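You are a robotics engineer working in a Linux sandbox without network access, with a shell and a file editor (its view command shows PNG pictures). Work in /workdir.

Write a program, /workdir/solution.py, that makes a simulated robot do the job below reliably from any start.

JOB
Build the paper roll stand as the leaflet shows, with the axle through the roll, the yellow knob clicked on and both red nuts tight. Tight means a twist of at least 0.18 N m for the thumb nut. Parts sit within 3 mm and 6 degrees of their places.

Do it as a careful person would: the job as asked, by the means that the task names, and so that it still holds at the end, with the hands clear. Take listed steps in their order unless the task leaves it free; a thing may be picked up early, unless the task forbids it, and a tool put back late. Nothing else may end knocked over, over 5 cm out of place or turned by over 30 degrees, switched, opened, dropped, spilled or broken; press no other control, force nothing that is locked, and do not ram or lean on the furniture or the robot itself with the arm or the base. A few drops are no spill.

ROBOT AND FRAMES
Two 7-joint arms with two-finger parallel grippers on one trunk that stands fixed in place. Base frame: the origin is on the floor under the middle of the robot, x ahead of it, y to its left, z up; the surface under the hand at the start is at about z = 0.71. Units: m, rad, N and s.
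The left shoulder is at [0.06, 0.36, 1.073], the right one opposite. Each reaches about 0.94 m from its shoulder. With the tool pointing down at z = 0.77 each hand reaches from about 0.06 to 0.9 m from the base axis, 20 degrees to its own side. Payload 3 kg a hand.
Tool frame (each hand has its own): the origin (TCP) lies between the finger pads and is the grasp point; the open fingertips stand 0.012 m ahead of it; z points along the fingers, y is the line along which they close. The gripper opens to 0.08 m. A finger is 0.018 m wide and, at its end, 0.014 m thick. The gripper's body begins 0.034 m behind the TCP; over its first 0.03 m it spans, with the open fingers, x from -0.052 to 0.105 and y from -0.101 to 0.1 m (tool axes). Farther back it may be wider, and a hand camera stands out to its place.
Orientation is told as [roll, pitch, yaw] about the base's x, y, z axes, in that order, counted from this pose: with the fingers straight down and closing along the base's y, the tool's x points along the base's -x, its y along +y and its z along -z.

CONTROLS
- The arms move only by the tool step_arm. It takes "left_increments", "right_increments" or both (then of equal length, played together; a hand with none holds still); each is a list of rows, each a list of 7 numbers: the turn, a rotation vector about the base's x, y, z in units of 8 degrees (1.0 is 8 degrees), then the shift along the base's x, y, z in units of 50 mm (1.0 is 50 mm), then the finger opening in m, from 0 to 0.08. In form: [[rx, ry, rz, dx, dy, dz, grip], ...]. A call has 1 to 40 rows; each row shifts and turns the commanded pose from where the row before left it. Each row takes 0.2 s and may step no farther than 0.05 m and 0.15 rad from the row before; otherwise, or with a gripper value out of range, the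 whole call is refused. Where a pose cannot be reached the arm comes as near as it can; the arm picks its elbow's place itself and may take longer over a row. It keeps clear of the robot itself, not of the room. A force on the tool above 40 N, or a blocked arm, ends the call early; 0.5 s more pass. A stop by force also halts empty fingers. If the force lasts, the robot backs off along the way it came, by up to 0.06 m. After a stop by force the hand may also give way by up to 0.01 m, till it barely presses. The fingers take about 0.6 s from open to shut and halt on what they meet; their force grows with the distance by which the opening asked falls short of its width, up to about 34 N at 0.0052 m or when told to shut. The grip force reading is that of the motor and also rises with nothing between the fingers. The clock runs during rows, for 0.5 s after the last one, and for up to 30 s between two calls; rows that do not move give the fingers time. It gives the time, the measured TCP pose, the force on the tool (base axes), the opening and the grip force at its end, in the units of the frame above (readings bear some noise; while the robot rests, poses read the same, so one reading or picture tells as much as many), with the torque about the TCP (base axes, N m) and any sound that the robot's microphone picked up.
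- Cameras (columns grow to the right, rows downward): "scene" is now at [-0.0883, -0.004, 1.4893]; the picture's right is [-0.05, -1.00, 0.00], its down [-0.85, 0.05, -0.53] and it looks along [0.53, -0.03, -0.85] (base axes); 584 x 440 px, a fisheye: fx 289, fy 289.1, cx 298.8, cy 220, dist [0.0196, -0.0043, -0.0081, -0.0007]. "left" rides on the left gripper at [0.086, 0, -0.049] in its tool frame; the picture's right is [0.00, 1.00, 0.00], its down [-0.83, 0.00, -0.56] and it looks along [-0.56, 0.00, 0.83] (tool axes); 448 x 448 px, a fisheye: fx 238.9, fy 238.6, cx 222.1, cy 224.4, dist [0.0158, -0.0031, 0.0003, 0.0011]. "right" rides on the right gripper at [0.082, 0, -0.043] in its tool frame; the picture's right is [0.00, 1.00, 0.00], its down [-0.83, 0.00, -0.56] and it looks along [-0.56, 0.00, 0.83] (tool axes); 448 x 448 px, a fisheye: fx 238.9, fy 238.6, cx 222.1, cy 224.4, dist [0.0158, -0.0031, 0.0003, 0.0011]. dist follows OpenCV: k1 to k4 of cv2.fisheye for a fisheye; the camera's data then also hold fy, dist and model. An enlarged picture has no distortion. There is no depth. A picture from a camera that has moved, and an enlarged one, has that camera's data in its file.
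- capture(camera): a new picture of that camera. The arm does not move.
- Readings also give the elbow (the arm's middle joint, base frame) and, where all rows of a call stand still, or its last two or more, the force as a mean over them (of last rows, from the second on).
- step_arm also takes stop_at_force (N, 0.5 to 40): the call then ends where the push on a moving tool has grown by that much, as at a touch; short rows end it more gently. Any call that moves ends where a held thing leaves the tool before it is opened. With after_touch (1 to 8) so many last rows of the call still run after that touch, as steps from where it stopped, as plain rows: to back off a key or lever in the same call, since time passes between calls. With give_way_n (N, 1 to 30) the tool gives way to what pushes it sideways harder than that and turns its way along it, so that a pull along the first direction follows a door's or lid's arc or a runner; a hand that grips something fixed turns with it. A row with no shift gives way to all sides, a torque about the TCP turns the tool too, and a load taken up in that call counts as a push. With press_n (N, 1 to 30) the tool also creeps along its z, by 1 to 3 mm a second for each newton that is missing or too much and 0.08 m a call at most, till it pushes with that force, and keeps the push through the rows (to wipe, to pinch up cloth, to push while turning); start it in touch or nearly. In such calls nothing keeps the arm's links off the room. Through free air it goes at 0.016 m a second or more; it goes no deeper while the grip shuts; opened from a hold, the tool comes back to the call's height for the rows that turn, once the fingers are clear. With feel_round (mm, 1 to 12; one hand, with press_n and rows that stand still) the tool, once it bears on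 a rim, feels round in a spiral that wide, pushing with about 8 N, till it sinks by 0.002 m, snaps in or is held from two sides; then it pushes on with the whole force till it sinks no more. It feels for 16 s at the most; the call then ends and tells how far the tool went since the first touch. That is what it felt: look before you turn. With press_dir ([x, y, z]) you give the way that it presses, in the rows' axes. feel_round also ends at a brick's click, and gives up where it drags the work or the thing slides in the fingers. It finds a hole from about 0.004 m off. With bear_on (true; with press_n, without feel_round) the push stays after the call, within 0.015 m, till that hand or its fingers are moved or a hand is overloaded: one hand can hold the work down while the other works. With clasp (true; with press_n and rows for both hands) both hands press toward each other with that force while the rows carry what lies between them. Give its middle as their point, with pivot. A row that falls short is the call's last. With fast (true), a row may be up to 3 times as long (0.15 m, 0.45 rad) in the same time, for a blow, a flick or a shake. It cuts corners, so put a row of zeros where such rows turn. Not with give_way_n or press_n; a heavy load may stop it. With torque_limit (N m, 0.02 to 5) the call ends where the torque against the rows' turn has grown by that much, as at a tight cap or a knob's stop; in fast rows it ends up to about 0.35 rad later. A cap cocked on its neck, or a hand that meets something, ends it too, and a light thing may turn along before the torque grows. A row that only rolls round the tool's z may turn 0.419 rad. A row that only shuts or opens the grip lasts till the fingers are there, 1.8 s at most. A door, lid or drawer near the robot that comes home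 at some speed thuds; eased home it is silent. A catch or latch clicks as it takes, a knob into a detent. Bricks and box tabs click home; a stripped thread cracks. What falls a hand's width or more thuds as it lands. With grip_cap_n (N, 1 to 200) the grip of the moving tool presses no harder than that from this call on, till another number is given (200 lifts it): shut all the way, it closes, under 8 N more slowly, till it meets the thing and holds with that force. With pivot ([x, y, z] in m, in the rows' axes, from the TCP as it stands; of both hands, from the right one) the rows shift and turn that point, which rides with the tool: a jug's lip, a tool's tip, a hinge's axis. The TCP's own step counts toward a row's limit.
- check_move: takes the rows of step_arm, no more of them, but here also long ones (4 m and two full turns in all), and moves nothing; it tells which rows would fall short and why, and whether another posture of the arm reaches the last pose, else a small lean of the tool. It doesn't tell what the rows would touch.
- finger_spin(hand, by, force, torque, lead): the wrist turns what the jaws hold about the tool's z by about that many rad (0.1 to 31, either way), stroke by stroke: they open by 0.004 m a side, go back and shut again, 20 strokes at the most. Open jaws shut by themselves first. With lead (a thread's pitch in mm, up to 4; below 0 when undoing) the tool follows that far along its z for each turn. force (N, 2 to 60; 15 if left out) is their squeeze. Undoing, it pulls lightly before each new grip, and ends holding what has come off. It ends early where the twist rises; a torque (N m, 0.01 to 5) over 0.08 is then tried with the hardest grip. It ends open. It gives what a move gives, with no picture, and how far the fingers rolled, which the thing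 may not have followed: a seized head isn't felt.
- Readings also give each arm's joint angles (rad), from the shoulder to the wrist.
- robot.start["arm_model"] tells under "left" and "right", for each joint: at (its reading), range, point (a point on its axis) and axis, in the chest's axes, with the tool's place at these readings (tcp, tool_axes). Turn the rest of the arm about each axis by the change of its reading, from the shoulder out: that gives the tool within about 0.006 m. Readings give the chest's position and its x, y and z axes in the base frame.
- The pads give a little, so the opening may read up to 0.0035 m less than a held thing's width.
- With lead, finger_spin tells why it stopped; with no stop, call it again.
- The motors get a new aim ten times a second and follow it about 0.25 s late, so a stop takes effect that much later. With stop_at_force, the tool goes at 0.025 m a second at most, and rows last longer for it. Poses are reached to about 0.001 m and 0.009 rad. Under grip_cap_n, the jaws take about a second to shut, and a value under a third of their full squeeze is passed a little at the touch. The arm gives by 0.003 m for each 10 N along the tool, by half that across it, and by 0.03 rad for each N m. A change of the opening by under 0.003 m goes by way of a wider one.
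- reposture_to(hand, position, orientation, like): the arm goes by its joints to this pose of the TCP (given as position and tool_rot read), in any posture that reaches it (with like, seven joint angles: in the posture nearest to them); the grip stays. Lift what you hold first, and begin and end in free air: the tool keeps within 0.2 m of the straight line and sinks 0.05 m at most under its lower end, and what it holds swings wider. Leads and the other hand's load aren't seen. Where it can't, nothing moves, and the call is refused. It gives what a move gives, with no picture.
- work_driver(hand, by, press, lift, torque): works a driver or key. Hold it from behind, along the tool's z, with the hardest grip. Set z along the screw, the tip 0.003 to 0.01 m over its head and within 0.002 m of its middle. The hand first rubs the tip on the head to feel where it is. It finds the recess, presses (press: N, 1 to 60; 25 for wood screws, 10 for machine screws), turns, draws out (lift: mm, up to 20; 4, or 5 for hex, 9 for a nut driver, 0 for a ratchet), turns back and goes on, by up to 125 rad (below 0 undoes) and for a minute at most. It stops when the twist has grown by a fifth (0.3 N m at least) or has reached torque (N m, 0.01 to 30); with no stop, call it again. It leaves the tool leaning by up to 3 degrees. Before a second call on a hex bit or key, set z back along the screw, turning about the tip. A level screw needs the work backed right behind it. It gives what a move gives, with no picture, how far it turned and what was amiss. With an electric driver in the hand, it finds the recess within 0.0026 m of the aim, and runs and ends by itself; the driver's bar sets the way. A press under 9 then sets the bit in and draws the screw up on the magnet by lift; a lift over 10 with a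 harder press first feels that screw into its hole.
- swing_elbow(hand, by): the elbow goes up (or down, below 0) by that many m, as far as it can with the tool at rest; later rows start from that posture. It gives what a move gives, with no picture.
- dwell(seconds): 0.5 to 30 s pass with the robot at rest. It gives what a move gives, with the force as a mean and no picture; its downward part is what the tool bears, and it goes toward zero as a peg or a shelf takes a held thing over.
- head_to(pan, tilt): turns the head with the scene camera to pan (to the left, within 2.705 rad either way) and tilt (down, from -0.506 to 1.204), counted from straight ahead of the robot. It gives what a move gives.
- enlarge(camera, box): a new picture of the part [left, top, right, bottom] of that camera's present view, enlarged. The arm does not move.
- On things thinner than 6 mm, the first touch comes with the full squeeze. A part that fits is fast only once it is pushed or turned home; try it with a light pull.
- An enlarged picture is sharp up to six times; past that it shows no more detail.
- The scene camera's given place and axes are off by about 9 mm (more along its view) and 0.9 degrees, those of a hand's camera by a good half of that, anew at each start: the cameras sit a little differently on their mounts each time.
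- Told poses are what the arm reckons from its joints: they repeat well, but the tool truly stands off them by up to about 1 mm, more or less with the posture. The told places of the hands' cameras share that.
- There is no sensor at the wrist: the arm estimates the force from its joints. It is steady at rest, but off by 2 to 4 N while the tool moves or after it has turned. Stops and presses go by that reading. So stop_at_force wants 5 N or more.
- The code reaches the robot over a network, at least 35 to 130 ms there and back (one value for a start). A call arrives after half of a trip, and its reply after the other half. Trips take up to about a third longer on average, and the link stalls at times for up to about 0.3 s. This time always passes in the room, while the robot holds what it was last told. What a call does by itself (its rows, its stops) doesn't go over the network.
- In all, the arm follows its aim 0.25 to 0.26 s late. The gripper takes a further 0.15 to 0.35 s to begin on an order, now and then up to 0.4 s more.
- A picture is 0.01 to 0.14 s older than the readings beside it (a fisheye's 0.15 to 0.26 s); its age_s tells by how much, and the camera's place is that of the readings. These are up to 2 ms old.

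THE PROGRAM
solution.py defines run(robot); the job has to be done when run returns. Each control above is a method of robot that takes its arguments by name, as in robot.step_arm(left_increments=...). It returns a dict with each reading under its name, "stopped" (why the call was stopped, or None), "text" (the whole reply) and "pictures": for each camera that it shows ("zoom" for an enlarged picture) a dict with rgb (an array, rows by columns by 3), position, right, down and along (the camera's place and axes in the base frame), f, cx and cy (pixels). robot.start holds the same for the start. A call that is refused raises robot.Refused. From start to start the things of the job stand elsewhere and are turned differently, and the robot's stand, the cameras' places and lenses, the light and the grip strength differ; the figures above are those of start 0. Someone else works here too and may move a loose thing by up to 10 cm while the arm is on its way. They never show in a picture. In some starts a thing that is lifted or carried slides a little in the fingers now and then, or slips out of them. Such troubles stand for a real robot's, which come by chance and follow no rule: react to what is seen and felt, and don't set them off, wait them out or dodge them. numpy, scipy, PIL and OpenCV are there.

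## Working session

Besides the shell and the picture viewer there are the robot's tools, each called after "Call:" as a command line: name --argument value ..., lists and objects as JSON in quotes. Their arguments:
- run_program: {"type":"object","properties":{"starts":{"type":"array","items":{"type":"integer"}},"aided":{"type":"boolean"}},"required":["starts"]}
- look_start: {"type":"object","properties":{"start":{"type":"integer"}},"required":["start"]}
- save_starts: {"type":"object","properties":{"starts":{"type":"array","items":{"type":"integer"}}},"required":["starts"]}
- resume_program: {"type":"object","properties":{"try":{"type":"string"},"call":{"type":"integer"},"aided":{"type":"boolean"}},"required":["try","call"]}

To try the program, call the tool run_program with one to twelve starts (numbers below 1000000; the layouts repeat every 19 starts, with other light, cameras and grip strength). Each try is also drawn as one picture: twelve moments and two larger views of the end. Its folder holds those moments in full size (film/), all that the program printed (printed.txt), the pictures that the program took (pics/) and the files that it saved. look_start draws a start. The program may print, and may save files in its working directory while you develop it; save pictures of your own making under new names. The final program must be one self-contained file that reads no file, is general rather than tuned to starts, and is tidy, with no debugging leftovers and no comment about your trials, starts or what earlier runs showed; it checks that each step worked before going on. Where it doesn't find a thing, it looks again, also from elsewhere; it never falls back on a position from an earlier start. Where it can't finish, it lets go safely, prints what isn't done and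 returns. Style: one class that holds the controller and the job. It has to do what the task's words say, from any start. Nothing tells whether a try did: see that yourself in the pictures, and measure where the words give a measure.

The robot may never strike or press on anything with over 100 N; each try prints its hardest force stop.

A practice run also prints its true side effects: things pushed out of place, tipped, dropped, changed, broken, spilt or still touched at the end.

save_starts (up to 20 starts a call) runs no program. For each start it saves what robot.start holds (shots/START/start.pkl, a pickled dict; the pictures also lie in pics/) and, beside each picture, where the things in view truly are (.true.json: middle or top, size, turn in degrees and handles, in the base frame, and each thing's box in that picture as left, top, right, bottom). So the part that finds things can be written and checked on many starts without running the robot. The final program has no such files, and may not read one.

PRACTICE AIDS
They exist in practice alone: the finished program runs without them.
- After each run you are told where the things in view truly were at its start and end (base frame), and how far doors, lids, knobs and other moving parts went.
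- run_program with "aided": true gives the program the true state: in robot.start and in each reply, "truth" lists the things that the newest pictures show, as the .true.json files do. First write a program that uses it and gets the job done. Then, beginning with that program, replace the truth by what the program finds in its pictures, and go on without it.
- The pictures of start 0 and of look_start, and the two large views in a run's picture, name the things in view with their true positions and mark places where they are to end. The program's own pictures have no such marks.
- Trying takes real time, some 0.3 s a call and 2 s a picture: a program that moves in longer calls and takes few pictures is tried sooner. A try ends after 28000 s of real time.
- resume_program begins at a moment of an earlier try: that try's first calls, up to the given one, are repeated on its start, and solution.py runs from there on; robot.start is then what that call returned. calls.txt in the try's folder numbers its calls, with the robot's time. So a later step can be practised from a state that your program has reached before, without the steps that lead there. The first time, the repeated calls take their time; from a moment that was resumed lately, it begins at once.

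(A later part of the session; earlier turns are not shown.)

```bash
cd /workdir && cat src/10_head.py
```

```text
"""Builds the paper roll stand with two arms, following the leaflet's seven steps.

Every part is known by its shape. The hand cameras are calibrated on the board, parts are located by
fitting their edges to pictures, and a held part is measured against its seat before it is put in.
Poses are 4 x 4 matrices in metres; shapes are given in millimetres and angles in degrees.
"""
from contextlib import suppress
from functools import cache
from itertools import product
from types import SimpleNamespace

import cv2
import numpy as np
from scipy.ndimage import gaussian_filter1d, maximum_filter
from scipy.spatial.transform import Rotation

MM = 0.001
TABLE = 0.71
HANDS = ("left", "right")
OTHER = {"left": "right", "right": "left"}
SIDE = {"left": 1, "right": -1}
SHOULDER = {hand: np.array([0.06, 0.36 * side]) for hand, side in SIDE.items()}
NEAR = 0.36  # nearer than this to its shoulder, a hand is cramped
OPEN = 0.08
POSTURE = [-0.6, -0.41, 0.0, 2.48, 0.0, 1.33, 0.0]  # the joint angles of a parked arm
WRIST = 150  # how far a hand turns to either side of its middle
GIVE = 0.0003  # how far the arm yields along the fingers for each newton
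SEEN = 0.62  # the share of a part's edges that a picture has to bear out


# ---------------------------------------------------------------- geometry

def at(x=0.0, y=0.0, z=0.0):
    pose = np.eye(4)
    pose[:3, 3] = x, y, z
    return pose


def turn(axis, degrees):
    pose = np.eye(4)
    pose[:3, :3] = Rotation.from_euler(axis, degrees, degrees=True).as_matrix()
    return pose


def down(yaw=0.0, lean=0.0):
    """Fingers down, camera toward -x, then leaned (above 0 the camera rises) and turned."""
    return turn("z", yaw) @ turn("y", lean) @ np.diag([-1.0, 1.0, -1.0, 1.0])


def inv(pose):
    return np.linalg.inv(pose)


def carry(pose, points):
    return np.asarray(points, float) @ pose[:3, :3].T + pose[:3, 3]


def unit(vectors):
    return vectors / np.maximum(np.linalg.norm(vectors, axis=-1, keepdims=True), 1e-12)


def nudge(twist):
    """The pose made of a shift and a rotation vector."""
    pose = at(*twist[:3])
    pose[:3, :3] = Rotation.from_rotvec(twist[3:]).as_matrix()
    return pose


def rotvec(pose):
    return Rotation.from_matrix(pose[:3, :3]).as_rotvec()


def apart(a, b):
    """Distance and angle between two poses."""
    return np.linalg.norm(a[:3, 3] - b[:3, 3]), np.degrees(np.linalg.norm(rotvec(inv(a) @ b)))


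def wrap(degrees):
    return (degrees + 180.0) % 360.0 - 180.0


def yaw_of(pose):
    return np.degrees(np.arctan2(pose[1, 0], pose[0, 0]))


def level(pose):
    """The same place and heading with the z axis upright."""
    return at(*pose[:3, 3]) @ turn("z", yaw_of(pose))


def raised(pose, height):
    return at(z=height - pose[2, 3]) @ pose


def squares(points):
    """The indices of points in a map of 200 by 200 squares of 1 cm."""
    return tuple(np.clip(((points[:, :2] + [0.5, 1.0]) * 100).astype(int), 0, 199).T)


def doubt(x, y, z, roll, pitch, yaw):
    """Standard deviations of a pose along and about its own axes, from mm and degrees."""
    return np.r_[np.array([x, y, z]) * MM, np.radians([roll, pitch, yaw])]


# ---------------------------------------------------------------- shapes

def box(x0, x1, y0, y1, z0, z1, hole=False):
    low, high = np.array([x0, y0, z0]) * MM, np.array([x1, y1, z1]) * MM
    return SimpleNamespace(middle=(low + high) / 2, half=np.abs(high - low) / 2, axis=None, hole=hole)


def rod(axis, start, end, radius, offset=(0, 0, 0), hole=False):
    middle, half = np.array(offset, float), np.full(3, float(radius))
    middle[axis], half[axis] = (start + end) / 2, (end - start) / 2
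    return SimpleNamespace(middle=middle * MM, half=half * MM, axis=axis, hole=hole, radius=radius * MM)


def tray(length, width):
    x, y = length / 2, width / 2
    return [box(-x, x, -y, y, 0, 11), box(5 - x, x - 5, 5 - y, y - 5, 4, 11, hole=True)]


def hand_solids(opening):
    """The room that the fingers close on, the hand's camera, the gripper and the wrist in the tool frame."""
    y = opening / MM / 2
    solids = [box(-9, 9, -y, y, -6, 12), box(75, 107, -15, 15, -72, -34), box(-20, 20, -102, 102, -108, -37),
              box(-9, 9, -100, 100, -37, -34), box(-52, -32, -17, 17, -80, -45), rod(2, -260, -108, 46)]
    for s in (-1, 1):
        solids += [box(-9, 9, s * y, s * (y + 14), -6, 12), box(-10, 10, s * (y + 8), s * (y + 20), -18, -6),
                   box(-10.5, 10.5, s * (y + 12), s * (y + 26), -34, -18)]
    return solids


def shape(colour, rest, period, solids):
    """rest: usual height of the shape's origin over the table; period: the turn that maps it on itself."""
    return SimpleNamespace(colour=colour, rest=rest * MM, period=period, solids=solids)


# Long parts lie along their x axis and are gripped along y. Origins: the middle of the board's top, a side
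# piece's shoulder, the inner face of the axle's head, the roll's middle, and the underside of all others.
SLOT_X, SLOT_Y, STUD_X, STUD_Y = 115, 35, 125, -52
SHAPES = {
    "board": shape("wood", 20, 360, [box(-150, 150, -75, 75, -20, 0)] + [
        solid for s in (-1, 1) for solid in (
            box(s * SLOT_X - 6.5, s * SLOT_X + 6.5, SLOT_Y - 20.5, SLOT_Y + 20.5, -16, 0, hole=True),
            rod(2, 0, 22, 3, (s * STUD_X, STUD_Y, 0)))]),
    "fork": shape("teal", 10, 360, [box(-14.8, 0, -20, 20, -5.9, 5.9), box(0, 81.8, -27, 27, -5.9, 5.9),
                                    box(81.8, 93.7, -20, 20, -5.9, 5.9), box(39, 94, -6.5, 6.5, -6, 6, hole=True)]),
    "axle": shape("wood", 19, 360, [rod(0, -20, -17, 11), rod(0, -17, 0, 14), rod(0, 0, 260.7, 6)]),
    "roll": shape("white", 32, 180, [rod(0, -105, 105, 28), rod(0, -105, 105, 11, hole=True)]),
    "knob": shape("yellow", 0, 0, [rod(2, 0, 18, 14), rod(2, 18, 21, 11), rod(2, 0, 13, 6.3, hole=True)]),
    "ledge": shape("white", 11, 180, [box(-135, 135, -29, 29, 0, 10)] + [
        solid for s in (-1, 1) for solid in (
            box(s * SLOT_X - 7, s * SLOT_X + 7, -21, 21, 0, 10, hole=True), box(-98, 98, s * 23, s * 29, 10, 16))]),
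    "bar": shape("teal", 11, 180, [box(-140, 140, -11, 11, 0, 10)] + [
        rod(2, 0, 10, 3.8, (s * STUD_X, 0, 0), hole=True) for s in (-1, 1)]),
    "nut": shape("red", 0, 0, [rod(2, 0, 4, 7.5), rod(2, 4, 16, 13.7), rod(2, 0, 16, 3.25, hole=True)]),
    "large tray": shape("black", 0, 180, tray(330, 310)),
    "small tray": shape("black", 0, 180, tray(210, 220)),
}
# How wide each part is between the fingers, and at what height and places along it it can be gripped.
GRIPS = {"fork": (54, 8.5, (16, 40, 65)), "axle": (28, 2, (-11.5,)), "roll": (56, 3, (0, -40, 40, -80, 80)),
         "ledge": (58, 14, (0, -40, 40, -80, 80, -120, 120)), "bar": (22, 14, (0, -50, 50, -100, 100)),
         "knob": (28, 16, (0,)), "nut": (27, 16, (0,))}
LEANS = (-22, 50)  # how far a hand can lean when it is down on the table
AXLE, AXLE_Z, AXLE_X = 0.261, 0.045, 0.124  # the shaft's length and height, and the places of head and knob
ROLL_Z, LEDGE_Z, PRONG_Z, STUD_Z = 0.0415, 0.082, 0.094, 0.022  # heights over the board
FORKS, NUTS, SMALL = ("fork1", "fork2"), ("nut1", "nut2"), ("knob", "nut1", "nut2")
STROKES = {"right": (55, -17), "left": (17, -55)}  # the hand's turns at its stud that keep it off the stand
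BOARD, LYING, LOOSE = doubt(3, 3, 0.3, 0.1, 0.1, 1), doubt(3, 3, 2, 1, 1, 2), doubt(3, 3, 3, 3, 3, 3)
RESTING, ALONG = doubt(3, 3, 0.2, 0.1, 0.1, 2), doubt(2, 0.5, 0.5, 0.1, 0.1, 0.1)
HELD, SLID = doubt(2, 1.2, 2, 0.5, 1.5, 0.5), doubt(5, 1, 5, 0.3, 7, 0.3)  # in the axes of the holding tool
ENDS = [[-SLOT_X * MM, 0, 0], [SLOT_X * MM, 0, 0]]
YAWS = sorted(range(-180, 180, 15), key=abs)
FORK_GRASPS = [at(0.077) @ turn("y", -90) @ turn("z", yaw) for yaw in (180, 0)]
HEAD_GRASP = at(-0.0165) @ down(0, -30)  # on the axle's head, clear of the side piece
ROLL_GRASP = at(-0.003, 0, 0.003) @ down(0, 10)  # where roll and axle balance, the camera over the side piece


def shape_of(name):
    return SHAPES[name.rstrip("12")]


def width_of(name):
    return GRIPS[name.rstrip("12")][0] * MM


def centre_of(name):
    ends = np.array([solid.middle + s * solid.half for solid in shape_of(name).solids for s in (-1, 1)])
    return (ends.min(0) + ends.max(0)) / 2


def ways_to_lie(name, pose):
    """Poses with the same middle in which a dropped part may have come to rest."""
    if name in SMALL:
        turns = [turn("y", 180)] + [turn("z", yaw) @ turn("y", 90) for yaw in range(0, 360, 30)]
    else:
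        turns = [turn(axis, angle) for axis in "xy" for angle in (-17, 17)] + [turn("x", 180)] * (name == "ledge")
    return [level(pose @ at(*centre_of(name))) @ tilt @ at(*-centre_of(name)) for tilt in [at(), *turns]]


def grasps_of(name, pose):
    """All grasps of a part that lies so, in its frame; those of a tumbled nut or knob allow to tip it up."""
    if name in SMALL:
        yaws = YAWS if abs(pose[2, 2]) > 0.7 else [yaw_of(pose @ turn("y", -90)) + flip for flip in (0, 180)]
        tools = [at(*carry(pose, centre_of(name))) @ down(yaw, lean) @ at(z=-0.004) for lean in LEANS for yaw in yaws]
        return sorted((inv(pose) @ tool for tool in tools), key=lambda grasp: setting_lean(name, inv(grasp))[1])
    _, height, places = GRIPS[name.rstrip("12")]
    return [turn("x", 180 * (pose[2, 2] < 0)) @ at(x * MM, 0, height * MM) @ down(yaw, lean)
            for lean in (0, 30) for x in places for yaw in (0, 180)]


def setting_lean(name, in_hand):
    """The hand's lean that best sets a held part down the right way up, and the tilt that is left."""
    lean = np.degrees(np.arctan2(in_hand[0, 2], -in_hand[2, 2]))
    lean = (lean + 70) % 180 - 70 if name in FORKS else wrap(lean - 14) + 14
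    return np.clip(lean, *LEANS), round(abs(lean - np.clip(lean, *LEANS)))


def span(solid, origin, rays):
    """Where rays enter and leave a box or rod; entry lies beyond exit for a miss."""
    start = origin - solid.middle
    safe = np.where(np.abs(rays) < 1e-9, 1e-9, rays)
    a, b = (-solid.half - start) / safe, (solid.half - start) / safe
    enter, leave = np.minimum(a, b).max(1), np.maximum(a, b).min(1)
    if solid.axis is not None:
        flat = np.arange(3) != solid.axis
        s, d = start[flat], safe[:, flat]
        square = (d * d).sum(1)
        middle = -(d @ s) / square
        reach = middle ** 2 - (s @ s - solid.radius ** 2) / square
        half = np.sqrt(np.maximum(reach, 0))
        enter = np.maximum(enter, np.where(reach > 0, middle - half, np.inf))
        leave = np.minimum(leave, middle + half)
    return enter, leave


def cast(solids, origin, targets):
    """How far the rays from origin toward the targets go before they meet the solids."""
    rays = unit(targets - origin)
    enter, leave = np.array([span(solid, origin, rays) for solid in solids]).transpose(1, 0, 2)
    hole = np.array([solid.hole for solid in solids])
    first = np.where(hole[:, None], leave, enter)
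    within = (first[:, None] + 1e-6 > enter) & (first[:, None] + 1e-6 < leave)
    return np.where(within[:, ~hole].any(1) & ~within[:, hole].any(1) & (first > 0), first, 9.0).min(0)


def distance(solids, points):
    """Signed distance of points from the solids."""
    result = np.full(len(points), np.inf)
    for solid in sorted(solids, key=lambda s: s.hole):
        offset = points - solid.middle
        over = np.abs(offset) - solid.half
        if solid.axis is not None:
            radial = np.linalg.norm(np.delete(offset, solid.axis, 1), axis=1) - solid.radius
            over = np.c_[over[:, solid.axis], radial]
        gap = np.linalg.norm(np.maximum(over, 0), axis=1) + np.minimum(over.max(1), 0)
        result = np.maximum(result, -gap) if solid.hole else np.minimum(result, gap)
    return result


def outline(solids, eye=(1, 1, 1), step=0.006):
    """Points on the solids' edges and the steps between them, with the flanks of rods as seen from eye."""
    points, directions = [], []

    def line(middle, axis, half):
        count = int(np.clip(2 * half / step, 3, 250))
        steps = np.linspace(-1, 1, count) * max(half - 0.0015, half * 0.4)
        points.append(middle + np.outer(steps, np.eye(3)[axis]))
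        directions.append(np.tile(np.eye(3)[axis] * 2 * half / count, (count, 1)))

    for solid in solids:
        if solid.axis is None:
            for axis in range(3):
                for signs in ((-1, -1), (-1, 1), (1, -1), (1, 1)):
                    line(solid.middle + np.insert(signs, axis, 0) * solid.half, axis, solid.half[axis])
            continue
        along, u, v = np.roll(np.eye(3), -solid.axis, 0)
        angles = np.linspace(0, 2 * np.pi, int(np.clip(2 * np.pi * solid.radius / step, 16, 120)), endpoint=False)
        ring = np.outer(np.cos(angles), u) + np.outer(np.sin(angles), v)
        for s in (-1, 1):
            points.append(solid.middle + s * solid.half * along + solid.radius * ring)
            directions.append(np.cross(along, ring) * solid.radius * angles[1])
        eu, ev = (eye - solid.middle) @ u, (eye - solid.middle) @ v
        if not solid.hole and np.hypot(eu, ev) > solid.radius and solid.half[solid.axis] > 0.002:
            for angle in np.arctan2(ev, eu) + np.array([-1, 1]) * np.arccos(solid.radius / np.hypot(eu, ev)):
                flank = solid.middle + solid.radius * (np.cos(angle) * u + np.sin(angle) * v)
                line(flank, solid.axis, solid.half[solid.axis])
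    return np.vstack(points), np.vstack(directions)


@cache
def points_of(name):
    return outline(shape_of(name).solids)[0]


def visible_edges(solids, eye, points, directions):
    """Those edge points that show from eye: place, direction, sideways direction and whether on the
    silhouette, where the sideways direction points away from the part."""
    reach = np.linalg.norm(points - eye, axis=1)
    across = np.cross(directions, points - eye)
    facing = np.linalg.norm(across, axis=1) / reach / np.linalg.norm(directions, axis=1)
    across = unit(across)
    step = 0.0003
    middle, plus, minus = (cast(solids, eye, points + s * step * across) for s in (0, 1, -1))
    silhouette = (plus > 8) != (minus > 8)
    crease = (plus < 8) & (minus < 8) & (np.abs(plus + minus - 2 * reach) > step)
    keep = (silhouette | crease) & (middle > reach - 0.0005) & (facing > 0.05)
    keep &= np.minimum(plus, minus) < reach + 0.004
    across[minus > 8] *= -1
    return points[keep], directions[keep], across[keep], silhouette[keep]


# ---------------------------------------------------------------- pictures

def project(lens, camera, points):
    """Pixels of base-frame points; points far off the axis land outside the picture."""
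    local = carry(inv(camera), points)
    if "dist" in lens:
        radius = np.maximum(np.hypot(local[:, 0], local[:, 1]), 1e-9)
        angle = np.arctan2(radius, local[:, 2])
        scale = angle * np.polyval([*lens["dist"][::-1], 1.0], np.minimum(angle, 1.2) ** 2) / radius
    else:
        scale = 1 / np.maximum(local[:, 2], 1e-4)
    return local[:, :2] * scale[:, None] * [lens["f"], lens.get("fy", lens["f"])] + [lens["cx"], lens["cy"]]


def in_picture(lens, camera, points):
    pixels = project(lens, camera, points)
    lit = "dist" not in lens or np.linalg.norm(pixels - [lens["cx"], lens["cy"]], axis=1) < 245
    return ((pixels > 4) & (pixels < 443)).all(1) & lit


def sample(image, pixels):
    pixels = pixels.astype(np.float32)
    return cv2.remap(image, pixels[..., 0], pixels[..., 1], cv2.INTER_LINEAR, borderMode=cv2.BORDER_REPLICATE)


def ramp(value, low, high):
    return np.clip((value - low) / (high - low), 0, 1)


def likeness(rgb, colour):
    """How much each pixel looks like a part's colour, from 0 to 1."""
    hue, saturation, value = cv2.split(cv2.cvtColor(rgb.astype(np.float32) / 255, cv2.COLOR_RGB2HSV))
    if colour == "white":
        return ramp(saturation, 0.42, 0.28) * ramp(value, 0.2, 0.4)
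    if colour == "black":
        return ramp(value, 0.42, 0.22)
    middle, width, pale = {"wood": (32, 14, 0.24), "teal": (186, 22, 0.36),
                           "red": (2, 13, 0.5), "yellow": (50, 9, 0.6)}[colour]
    return (ramp(np.abs(wrap(hue - middle)), width + 7, width) * ramp(saturation, pale - 0.09, pale + 0.09)
            * ramp(saturation * value, 0.03, 0.07))


def contrast_image(rgb):
    """Brightness and colour channels in which a step counts alike in light and in shade."""
    light = np.log(cv2.GaussianBlur(rgb.astype(np.float32), (0, 0), 0.7) + 40)
    return light @ np.array([[0.33, 1.0, -0.5], [0.33, 0.0, 1.0], [0.33, -1.0, -0.5]], np.float32)
```

```bash
cd /workdir && cat src/20_body.py
```

```text
class StandBuilder:
    """The controller and the job."""

    def __init__(self, robot):
        self.robot = robot
        self.reading = robot.start
        self.lens = {hand: robot.start["pictures"][hand] for hand in HANDS}
        self.aim = {hand: self.tool(hand) for hand in HANDS}
        self.mount = {hand: inv(self.tool(hand)) @ self.told_camera(self.lens[hand]) for hand in HANDS}
        self.correction = {hand: np.eye(4) for hand in HANDS}
        self.grip = {hand: OPEN for hand in HANDS}
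        self.held = {hand: None for hand in HANDS}
        self.in_hand = {}  # each held part's pose in the tool frame
        self.entry = {}  # the tool pose from which it is being put in
        self.where = {}
        self.home = {}  # where each part lay at first
        self.mounted = {}  # part: what it sits on, and its pose on that
        self.doubted = set()  # parts that have to be looked for
        self.mistaken = []  # places where something else was taken for a part
        self.evidence = []

    # ------------------------------------------------------------ moving

    def tool(self, hand):
        angles = np.degrees(self.reading[hand + "_tool_rot"])
        return at(*self.reading[hand + "_position"]) @ turn("xyz", angles) @ down()

    def opening(self, hand):
        return self.reading[hand + "_opening"]

    def lost(self, hand):
        return self.held[hand] is not None and self.opening(hand) < 0.015

    def note(self, reply):
        self.reading = reply
        for hand, name in self.held.items():
            if name:
                self.where[name] = self.tool(hand) @ self.in_hand[hand]
                self.where.update({rider: self.where[name] @ seat for rider, seat in self.riders(name).items()})
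        return reply

    def riders(self, name):
        return {rider: seat for rider, (carrier, seat) in self.mounted.items() if carrier == name}

    def carried(self):
        return [part for name in self.held.values() if name for part in (name, *self.riders(name))]

    @staticmethod
    def heading(hand, pose):
        """Splits a tool pose into a turn about the vertical, unwound as the wrist allows, and a lean."""
        _, _, z, w = Rotation.from_matrix((pose @ down())[:3, :3]).as_quat()
        outward = np.degrees(np.arctan2(*(pose[:2, 3] - SHOULDER[hand])[::-1]))
        middle = outward - 45 * SIDE[hand] * (1 - max(pose[2, 0], 0) ** 2)
        yaw = middle + wrap(np.degrees(2 * np.arctan2(z, w)) - middle)
        return yaw, rotvec(pose @ down() @ turn("z", -yaw)), abs(yaw - middle)

    def legs(self, hand, start, goal, step, count=None):
        """Poses on a straight way from start to goal, at most step apart."""
        (yaw0, lean0, _), (yaw1, lean1, _) = self.heading(hand, start), self.heading(hand, goal)
        if abs(wrap(yaw1 - yaw0)) < 25:
            yaw1 = yaw0 + wrap(yaw1 - yaw0)
        angle = np.radians(abs(yaw1 - yaw0)) + np.linalg.norm(lean1 - lean0)
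        count = count or int(max(apart(start, goal)[0], angle * 0.3) / step) + 1
        return [nudge(np.r_[start[:3, 3] + t * (goal[:3, 3] - start[:3, 3]), lean0 + t * (lean1 - lean0)])
                @ down(yaw0 + t * (yaw1 - yaw0)) for t in np.arange(1, count + 1) / count]

    def route(self, hand, goals, step):
        poses = [self.aim[hand]]
        for goal in goals:
            poses += self.legs(hand, poses[-1], goal, step)
        return poses[1:]

    def rows(self, hand, poses):
        """The rows that lead through these poses; a number among them sets the finger opening."""
        rows, before = [], self.aim[hand]
        for pose in poses:
            if np.isscalar(pose):
                self.grip[hand], pose = pose, before
            rows.append([*(np.degrees(rotvec(pose @ inv(before))) / 8).tolist(),
                         *((pose[:3, 3] - before[:3, 3]) / 0.05).tolist(), float(self.grip[hand])])
            before = pose
        return rows

    def play(self, routes, **options):
        """Runs the hands along their poses together; tells whether nothing stopped them."""
        length = max(map(len, routes.values()))
        for first in range(0, length, 40):
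            part = {hand: (poses + poses[-1:] * length)[first:min(first + 40, length)]
                    for hand, poses in routes.items()}
            rows = {hand + "_increments": self.rows(hand, poses) for hand, poses in part.items()}
            stopped = self.note(self.robot.step_arm(**rows, **options))["stopped"]
            for hand, poses in part.items():
                self.aim[hand] = self.tool(hand) if stopped else poses[-1]
            if "left the tool" in (stopped or "") or any(map(self.lost, HANDS)):
                raise RuntimeError("a part slipped out of the fingers")
            if stopped:
                return False
        return True

    def move(self, hand, *goals, speed=0.2, settle=2):
        """A move through free air; it has to arrive."""
        poses = self.route(hand, goals, speed * 0.2)
        arrived = self.play({hand: poses + poses[-1:] * settle})
        off, angle = apart(self.tool(hand), goals[-1])
        if arrived and settle and 1 < max(off / 0.001, angle) < 15:
            self.aim[hand] = self.tool(hand)
            arrived = self.play({hand: self.route(hand, goals[-1:], 0.02) + [goals[-1]] * 2})
            off, angle = apart(self.tool(hand), goals[-1])
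        if not arrived or off > 0.004 or angle > 2.5:
            self.aim[hand] = self.tool(hand)
            raise RuntimeError(f"the {hand} hand did not arrive ({self.reading['stopped'] or 'it fell short'})")

    def reaches(self, hand, *goals):
        """Whether the hand can follow a way through these poses."""
        poses = self.route(hand, goals, 0.04)
        rows = self.rows(hand, poses[::-(len(poses) // 40 + 1)][::-1])
        return "fall short" not in self.robot.check_move(**{hand + "_increments": rows})["text"]

    def set_grip(self, hand, opening):
        self.play({hand: [opening, self.aim[hand], self.aim[hand]]}, grip_cap_n=200)

    def hull(self, hand, pose):
        """Points on a hand and on what it holds, with the tool at that pose."""
        points = outline(hand_solids(self.opening(hand)), step=0.008)[0]
        if name := self.held[hand]:
            load = [carry(seat, points_of(part)) for part, seat in {name: at(), **self.riders(name)}.items()]
            points = np.vstack([points, carry(self.in_hand[hand], np.vstack(load))])
        return carry(pose, points)

    def clearance(self, hand, pose, ignore=()):
        """How near a hand and what it holds would come to the parts that lie around."""
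        points, solids = self.hull(hand, pose), hand_solids(self.opening(hand))
        other = OTHER[hand]
        gaps = [points[:, 2].min() - TABLE + 0.01,
                distance(hand_solids(self.opening(other)), carry(inv(self.tool(other)), points)).min() - 0.01]
        for name, place in self.where.items():
            if name not in (*ignore, *self.carried()) and apart(place, pose)[0] < 0.5:
                gaps += [distance(shape_of(name).solids, carry(inv(place), points)).min(),
                         distance(solids, carry(inv(pose), self.corners(name))).min()]
        return min(gaps)

    def way_over(self, hand, goal):
        """Up, across above everything on the table, and down to the goal.

        The way bends round the room by the shoulder, which a hand can enter only low down. There, and with a nut
        or the knob, which should not fall far, it goes only as high as the things along it demand."""
        start, shoulder = self.aim[hand], SHOULDER[hand]
        if apart(start, goal)[0] < 0.02 and apart(start, goal)[1] < 10:
            return [goal]
        skyline = np.full((200, 200), TABLE + 0.02)
        for points in map(self.corners, set(self.where) - set(self.carried())):
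            np.maximum.at(skyline, squares(points), points[:, 2].max())
        skyline = maximum_filter(skyline, 7)
        way, heights = [start, *self.legs(hand, start, goal, 0.036)], []
        radii = np.array([np.linalg.norm(pose[:2, 3] - shoulder) for pose in way])
        steps = 0.03 * np.arange(len(way))
        wider = np.maximum(radii, np.minimum(np.minimum(radii[0] + steps, radii[-1] + steps[::-1]), NEAR))
        way = [at(*unit(pose[:2, 3] - shoulder) * more) @ pose for pose, more in zip(way, wider - radii)]
        for pose, radius in zip(way, wider):
            hull = self.hull(hand, pose)
            low = self.held[hand] in SMALL or radius < NEAR - 0.01
            ground = skyline[squares(hull)] if low else max(skyline.max(), TABLE + 0.06)
            heights.append(pose[2, 3] + 0.025 + (ground - hull[:, 2]).max())
        heights = maximum_filter(heights, 3)
        return [raised(pose, max(height, pose[2, 3])) for pose, height in zip(way, heights)] + [goal]

    def twist(self, hand):
        """How far an arm has wound up about its shoulder, in rad; a wrist that is bent back counts fourfold."""
        angles = self.reading[hand + "_joint angles"]
        return max(abs(angles[2]), -4 * angles[5])

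    @staticmethod
    def parking_place(hand, reach=NEAR, height=1.06):
        return at(*SHOULDER[hand], height) @ turn("z", -SIDE[hand] * np.degrees(POSTURE[0])) @ at(reach) @ down(0, 15)

    def parked(self, hand):
        return apart(self.tool(hand), self.parking_place(hand))[0] < 0.005 and self.twist(hand) < 0.6

    def go(self, hand, goal):
        """Takes a hand to a pose; an arm that cannot follow, or winds up, starts afresh from its parking place."""
        self.entry.pop(hand, None)
        if not self.parked(hand) and self.reaches(hand, *(way := self.way_over(hand, goal))):
            self.move(hand, *way)
            if self.twist(hand) < 1.7 or np.linalg.norm(goal[:2, 3] - SHOULDER[hand]) < NEAR:
                return
        self.park(hand)
        if not self.reaches(hand, *(way := self.way_over(hand, goal))):
            raise RuntimeError(f"the {hand} hand has no way to get there")
        self.move(hand, *way)

    def park(self, hand):
        """Takes a hand up and to its side, and unwinds the arm there."""
        self.entry.pop(hand, None)
        place, start = self.parking_place(hand), self.aim[hand]
        if apart(start, place)[0] > 0.005:
            outward = at(*SHOULDER[hand] + 0.45 * unit(start[:2, 3] - SHOULDER[hand]), 0.95) @ inv(at(*start[:3, 3]))
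            ways = (self.way_over(hand, goal) for goal in (place, outward @ start))
            way = next((way for way in ways if self.reaches(hand, *way)), [at(z=0.1) @ start])
            if not self.play({hand: self.route(hand, way, 0.04) + way[-1:] * 2}):
                raise RuntimeError(f"the {hand} hand met something")
        if self.parked(hand):
            return
        try:
            self.reposture(hand, place, POSTURE)
        except self.robot.Refused:  # with the upper arm upright, it can be unwound without moving the hand
            for first in (self.reading[hand + "_joint angles"][0], POSTURE[0]):
                self.reposture(hand, self.parking_place(hand, 0.474, 1.007),
                               [first, 0.0, POSTURE[0] - first, 2.2, 0.0, 1.2, 0.0])
            self.reposture(hand, place, POSTURE)

    def reposture(self, hand, pose, joints):
        angles = Rotation.from_matrix((pose @ down())[:3, :3]).as_euler("xyz")
        self.note(self.robot.reposture_to(hand=hand, position=pose[:3, 3].tolist(), orientation=angles.tolist(),
                                          like=joints))
        self.aim[hand] = self.tool(hand)

    def choose(self, hand, poses, ignore=(), room=0.003):
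        if (index := self.best_of(hand, poses, ignore, room)) is None:
            raise RuntimeError(f"the {hand} hand has no way to get there")
        return index

    def best_of(self, hand, poses, ignore=(), room=0.003, back=0.0):
        """The index of the first pose that the hand can take up clear of things, else of the clearest one.

        It comes to the pose along its fingers, from that far back."""
        poses = {i: pose for i, pose in enumerate(poses) if self.heading(hand, pose)[2] < WRIST}
        gaps = {i: min(self.clearance(hand, pose, ignore), room) for i, pose in poses.items()}
        free = [i for i in sorted(gaps, key=lambda i: -gaps[i])[:40] if gaps[i] > -0.002]
        while free:
            for i in free:
                if self.reaches(hand, *self.way_over(hand, poses[i] @ at(z=-back)), poses[i]):
                    return i
            if self.parked(hand):
                break
            self.park(hand)
        return None

    def creep(self, hand, goal, speed=0.02, force=9):
        """A slow move that ends at a touch; tells whether it got there untouched."""
        return self.play({hand: self.route(hand, [goal], speed * 0.2) + [goal]}, stop_at_force=force)

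    def press(self, hand, force, seconds=2.0, way=(), **options):
        """Pushes along the fingers, on a way and then at rest, and eases off where the tool has got to."""
        way = [self.aim[hand], *way]
        self.play({hand: way + way[-1:] * int(seconds * 5)}, press_n=force, **options)
        self.aim[hand] = self.tool(hand) @ at(z=self.push(hand) * GIVE)

    def push(self, hand):
        """The force with which the tool presses along its fingers."""
        return -np.dot(self.reading[hand + "_contact_force"], self.tool(hand)[:3, 2])

    # ------------------------------------------------------------ seeing

    @staticmethod
    def told_camera(picture):
        pose = at(*picture["position"])
        pose[:3, :3] = Rotation.from_matrix(np.c_[picture["right"], picture["down"], picture["along"]]).as_matrix()
        return pose

    def camera(self, view):
        return view.told @ self.correction[view.hand]

    def facing(self, hand, point, reach, yaw, tilt):
        """The tool pose whose camera looks at point from reach away, tilt off the vertical."""
        pose = down(yaw, 34 - tilt)
        camera = pose @ self.mount[hand] @ self.correction[hand]
        return at(*(point - reach * camera[:3, 2] - camera[:3, 3])) @ pose

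    def look(self, hand, points=None, margin=0.012):
        """A picture by a hand's camera, enlarged around the points if they are close enough together."""
        picture = None
        if points is not None:
            lens, camera = self.lens[hand], self.tool(hand) @ self.mount[hand] @ self.correction[hand]
            pixels = np.clip(project(lens, camera, points), 0, 447)
            pad = margin * lens["f"] / np.linalg.norm(points - camera[:3, 3], axis=1).min()
            half = max(np.ptp(pixels, axis=0).max() / 2 + pad, 38)
            if half < 150:
                middle = np.clip((pixels.min(0) + pixels.max(0)) / 2, half, 447 - half)
                frame = [int(v) for v in (*(middle - half), *(middle + half))]
                picture = self.robot.enlarge(camera=hand, box=frame)["pictures"]["zoom"]
        if picture is None:
            picture = self.robot.capture(camera=hand)["pictures"][hand]
        rgb = np.asarray(picture["rgb"])
        return SimpleNamespace(
            hand=hand, lens=picture, told=self.told_camera(picture), rgb=rgb, contrast=contrast_image(rgb),
            hands=[(hand_solids(self.opening(h))[1:], self.tool(h), h) for h in HANDS])

    def corners(self, name):
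        return carry(self.where[name], points_of(name))

    @staticmethod
    def unhidden(view, camera, points, name, poses):
        """Which points of a part are hidden neither by a hand nor by another part."""
        clear = np.ones(len(points), bool)
        eye = camera[:3, 3]
        screens = [(solids[1:] if hand == view.hand else solids, pose, 0.0012)
                   for solids, pose, hand in view.hands]
        screens += [(shape_of(other).solids, pose, 0.0004) for other, pose in poses.items()
                    if other != name and "tray" not in other]
        reach = np.linalg.norm(points - eye, axis=1)
        for solids, pose, margin in screens:
            grown = [SimpleNamespace(**{**vars(s), "half": s.half + (-margin if s.hole else margin)}) for s in solids]
            if not any(s.hole for s in solids):
                solids = grown
            clear &= cast(solids, carry(inv(pose), eye), carry(inv(pose), points)) > reach - margin
        return clear

    def edge_evidence(self, view, camera, name, poses, frame, search):
        """For each edge point of a part: the picture's edges across it, and how it shifts with frame and camera."""
        form, pose = shape_of(name), poses[name]
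        eye = carry(inv(pose), camera[:3, 3])
        framed = in_picture(view.lens, camera, carry(pose, points_of(name)))
        if framed.sum() < 4:
            return None
        spacing = 5 * np.median(np.linalg.norm(points_of(name)[framed] - eye, axis=1)) / view.lens["f"]
        local, along = outline(form.solids, eye, min(spacing, 0.005))
        inside = in_picture(view.lens, camera, carry(pose, local))
        local, along, across, silhouette = visible_edges(form.solids, eye, local[inside], along[inside])
        keep = self.unhidden(view, camera, carry(pose, local), name, poses)
        if keep.sum() < 4:
            return None
        local, along, across, silhouette = local[keep], along[keep], across[keep], silhouette[keep]
        points = carry(pose, local)
        pixels = project(view.lens, camera, points)
        slope = np.stack([project(view.lens, camera, points + 1e-5 * axis) - pixels for axis in np.eye(3)], 2) / 1e-5
        tangent = np.einsum("nij,nj->ni", slope, along @ pose[:3, :3].T)
        length, tangent = np.minimum(np.linalg.norm(tangent, axis=1) / 4, 1), unit(tangent)
        normal = tangent[:, ::-1] * [1, -1]
        pull = np.einsum("ni,nij->nj", normal, slope)
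        outward = np.sign(np.einsum("nj,nj->n", pull, across @ pose[:3, :3].T))[:, None]
        normal, pull = normal * outward, pull * outward
        scale = np.linalg.norm(pull, axis=1)

        reach = int(np.clip(search * np.median(scale), 5, 70)) + 3
        offsets = np.arange(-reach, reach + 0.25, 0.5)
        lines = pixels[:, None] + offsets[:, None] * normal[:, None]
        profile = sum(sample(view.contrast, lines + k * tangent[:, None]) for k in (-1.5, 0, 1.5)) / 3
        step = np.linalg.norm(gaussian_filter1d(profile, 1.4, axis=1, order=1), axis=2) * 2
        before, after = np.roll(step, 1, 1), np.roll(step, -1, 1)
        peak = (step > before) & (step >= after) & (np.abs(offsets) < reach - 2)
        peak &= ((lines > 1) & (lines < 446)).all(2)
        places = offsets + 0.25 * (after - before) / np.maximum(2 * step - before - after, 1e-9)
        strength = peak * step ** 2 / (step ** 2 + 0.025 ** 2)
        strength *= step / np.maximum(maximum_filter(step, (1, 9)), 1e-9)
        like = likeness(sample(view.rgb, lines), form.colour)
        inner, outer = np.roll(like, 4, 1), np.roll(like, -4, 1)
        beyond = 1 - 0.6 * outer * (form.colour not in ("white", "black"))
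        strength *= np.where(silhouette[:, None], (0.15 + 0.85 * inner) * beyond, 0.6 * np.maximum(inner, outer))

        by_part, by_camera = pull @ frame[:3, :3], pull @ camera[:3, :3]
        return SimpleNamespace(
            view=view, name=name, seen=keep.mean() * framed.mean(), pixels=pixels, scale=scale, silhouette=silhouette,
            length=length, offsets=offsets, places=np.where(peak, places, 0), strength=strength,
            filled=like[silhouette, 2 * reach - 5], facing=(pull @ pose[:3, :2] / scale[:, None]) ** 2,
            part=np.c_[by_part, np.cross(carry(inv(frame), points), by_part)],
            camera=-np.c_[by_camera, np.cross(carry(inv(camera), points), by_camera)])

    @staticmethod
    def best_guess(evidence, spread, blur):
        """The most promising of many poses drawn around the expected one."""
        draws = np.random.default_rng(0).normal(size=(2500, 6)) * np.linspace(0, 1.3, 2500)[:, None] ** 0.5
        score = -0.0012 * (draws ** 2).sum(1) * (1 + sum(e.length.sum() for e in evidence))
        for e in evidence:
            width = max(blur * np.median(e.scale), 1.0) * 2
            table = gaussian_filter1d(e.strength, width, axis=1, mode="constant") * width * 2.5
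            index = np.rint(((draws * spread) @ e.part.T - e.offsets[0]) * 2).astype(int)
            score += np.minimum(table, 1)[np.arange(len(table)), np.clip(index, 0, len(e.offsets) - 1)] @ e.length
        return draws[score.argmax()] * spread

    def fit(self, views, spreads, search=0.008, calibrate=False):
        """Adjusts the poses of parts, within their spreads, until their edges lie on those of the pictures.

        The first view sets the frame, the others may be off a little; calibrate adjusts the cameras' mounts too.
        A held part is adjusted about its tool's axes. Returns for each part the share of its edges borne out."""
        poses = dict(self.where)
        spreads = dict(spreads)
        names = list(spreads)
        frames = {**poses, **{name: self.tool(hand) for hand, name in self.held.items()}}
        for view in views:
            spreads[id(view)] = doubt(1, 1, 1, 0.2, 0.2, 0.2) * (0.4 if calibrate else 0.01 if view is views[0] else 1)
            if calibrate:
                spreads[view.hand] = doubt(5, 5, 15, 0.8, 0.8, 0.8)
        slot = {key: slice(6 * i, 6 * i + 6) for i, key in enumerate(spreads)}
        prior = np.concatenate(list(spreads.values()))
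        total = np.zeros(len(prior))
        for stage, blurs in enumerate((np.geomspace(search / 2.5, search / 6, 6),
                                       np.geomspace(search / 5, 0.0005, 7), np.geomspace(0.0006, 0.0002, 5))):
            evidence = []
            self.follow(poses, names)
            for view in views:
                camera = self.camera(view) @ nudge(total[slot[id(view)]] + (calibrate and total[slot[view.hand]]))
                evidence += filter(None, (self.edge_evidence(view, camera, name, poses, frames[name] @ nudge(
                    total[slot[name]]), search / (1, 2, 5)[stage]) for name in names))
            self.evidence = evidence
            if not evidence:
                return dict.fromkeys(names, 0.0)
            change = np.zeros(len(prior))
            if stage == 0 and not calibrate:
                blurs = blurs[3:]
                for name in names:
                    change[slot[name]] = self.best_guess([e for e in evidence if e.name == name],
                                                         spreads[name], search / 6)
            for blur in blurs:
                matrix, vector = np.diag(prior ** -2.0), -total * prior ** -2.0
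                for e in evidence:
                    slopes = np.zeros((len(e.scale), len(prior)))
                    slopes[:, slot[e.name]], slopes[:, slot[id(e.view)]] = e.part, e.camera
                    if calibrate:
                        slopes[:, slot[e.view.hand]] = e.camera
                    width = np.maximum(blur * e.scale, 0.9)
                    votes = e.strength * np.exp(-0.5 * ((e.places - (slopes @ change)[:, None]) / width[:, None]) ** 2)
                    e.trust = votes.sum(1) / (votes.sum(1) + 0.08)
                    target = (votes * e.places).sum(1) / (votes.sum(1) + 1e-12)
                    weight = e.trust * e.length / (0.6 * width) ** 2 * min(1.0, 80 / e.length.sum())
                    matrix += slopes.T @ (slopes * weight[:, None])
                    vector += slopes.T @ (weight * target)
                change = np.linalg.solve(matrix, vector)
            total += change
            for name in names:
                poses[name] = frames[name] @ nudge(total[slot[name]]) @ inv(frames[name]) @ self.where[name]
        self.where.update(self.follow(poses, names))
        for hand in {view.hand for view in views if calibrate}:
            self.correction[hand] = self.correction[hand] @ nudge(total[slot[hand]])
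        for hand, name in self.held.items():
            if name in names:
                self.in_hand[hand] = inv(self.tool(hand)) @ self.where[name]
        return {name: self.agreement([e for e in evidence if e.name == name]) for name in names}

    def follow(self, poses, loose=()):
        """Puts each part that sits in or on another where that one is."""
        for name, (carrier, seat) in self.mounted.items():
            if name not in (*loose, *self.held.values()) and carrier in poses:
                poses[name] = poses[carrier] @ seat
        return poses

    @staticmethod
    def agreement(evidence):
        """The share of edges that are borne out; it counts less if those that face one way are not."""
        def share(weigh, benefit=0.0):
            weights = [e.length * weigh(e) for e in evidence]
            borne = sum(e.trust @ w for e, w in zip(evidence, weights))
            return (borne + benefit) / (sum(w.sum() for w in weights) + benefit + 0.5)

        weakest = min(share(lambda e: e.facing[:, axis] * (0.4 + 0.6 * e.silhouette), 2.0) for axis in (0, 1))
        return min((share(lambda e: 1) + share(lambda e: e.silhouette)) / 2, weakest + 0.15)

    def candidates(self, view, name, height):
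        """Likely poses of a part that lies at that height, from a top view made of the picture."""
        form, cell, middle, reach = shape_of(name), 0.003, view.told[:2, 3] + [0.1, 0], 0.45
        above = np.array([0.0003, 0.0002, 3.0])
        points, along, across, silhouette = visible_edges(form.solids, above, *outline(form.solids, above, cell))
        length = np.linalg.norm(along[:, :2], axis=1)
        edge, rim = length / length.sum(), length * silhouette / (length * silhouette).sum()
        top, centre = np.median(points[:, 2]), centre_of(name) * [1, 1, 0]
        points = points - centre
        extent = np.linalg.norm(points[:, :2], axis=1).max() + 0.012
        ticks = np.arange(-(reach + extent), reach + extent, cell)
        x, y = np.meshgrid(middle[0] + ticks, middle[1] + ticks)
        ground = np.stack([x, y, np.full_like(x, height + top)], 2)
        camera = self.camera(view)
        pixels = project(view.lens, camera, ground.reshape(-1, 3)).reshape(*x.shape, 2)
        seen = ((pixels > 2) & (pixels < 445)).all(2).astype(np.float32)
        soft = max(0.35 * cell * view.lens["f"] / (camera[2, 3] - TABLE), 0.3)
        contrast = sample(cv2.GaussianBlur(view.contrast, (0, 0), soft), pixels)
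        gx, gy = (cv2.Sobel(contrast, cv2.CV_32F, *order, scale=0.125) for order in ((1, 0), (0, 1)))
        power = (gx ** 2 + gy ** 2).sum(2) + 0.03 ** 2
        layers = [cv2.GaussianBlur(layer * seen, (0, 0), 0.8) for layer in (
            (gx ** 2 - gy ** 2).sum(2) / power, 2 * (gx * gy).sum(2) / power,
            likeness(sample(view.rgb, pixels), form.colour))]

        half = int(extent / cell)
        best, best_yaw = np.full(x.shape, -9.0, np.float32), np.zeros(x.shape)
        for yaw in np.arange(0, form.period or 1, 2 if extent > 0.11 else 5):
            spot, normal = carry(turn("z", yaw), points)[:, :2], carry(turn("z", yaw), across)[:, :2]
            kernels = np.zeros((3, 2 * half + 1, 2 * half + 1), np.float32)
            marks = [(0, 0, (normal[:, 0] ** 2 - normal[:, 1] ** 2) * edge),
                     (1, 0, 2 * normal[:, 0] * normal[:, 1] * edge), (2, -0.004, rim), (2, 0.006, -0.6 * rim)]
            for layer, shift, weights in marks:
                column, row = (np.rint((spot + shift * normal) / cell).astype(int) + half).T
                np.add.at(kernels[layer], (row, column), weights)
            score = sum(cv2.filter2D(layer, -1, kernel, borderType=cv2.BORDER_CONSTANT)
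                        for layer, kernel in zip(layers, kernels))
            best_yaw[score > best] = yaw
            best = np.maximum(best, score)
        best[np.hypot(x - middle[0], y - middle[1]) > reach] = -9
        peaks = np.argwhere((best == maximum_filter(best, 7)) & (best > 0.35))
        peaks = [p for p in map(tuple, peaks) if not self.occupied(name, camera[:3, 3], ground[p])]
        return [at(x[p], y[p], height) @ turn("z", best_yaw[p] + flip) @ at(*-centre)
                for p in sorted(peaks, key=lambda p: -best[p])[:3] for flip in (0, 180)[:1 + (form.period == 360)]]
```

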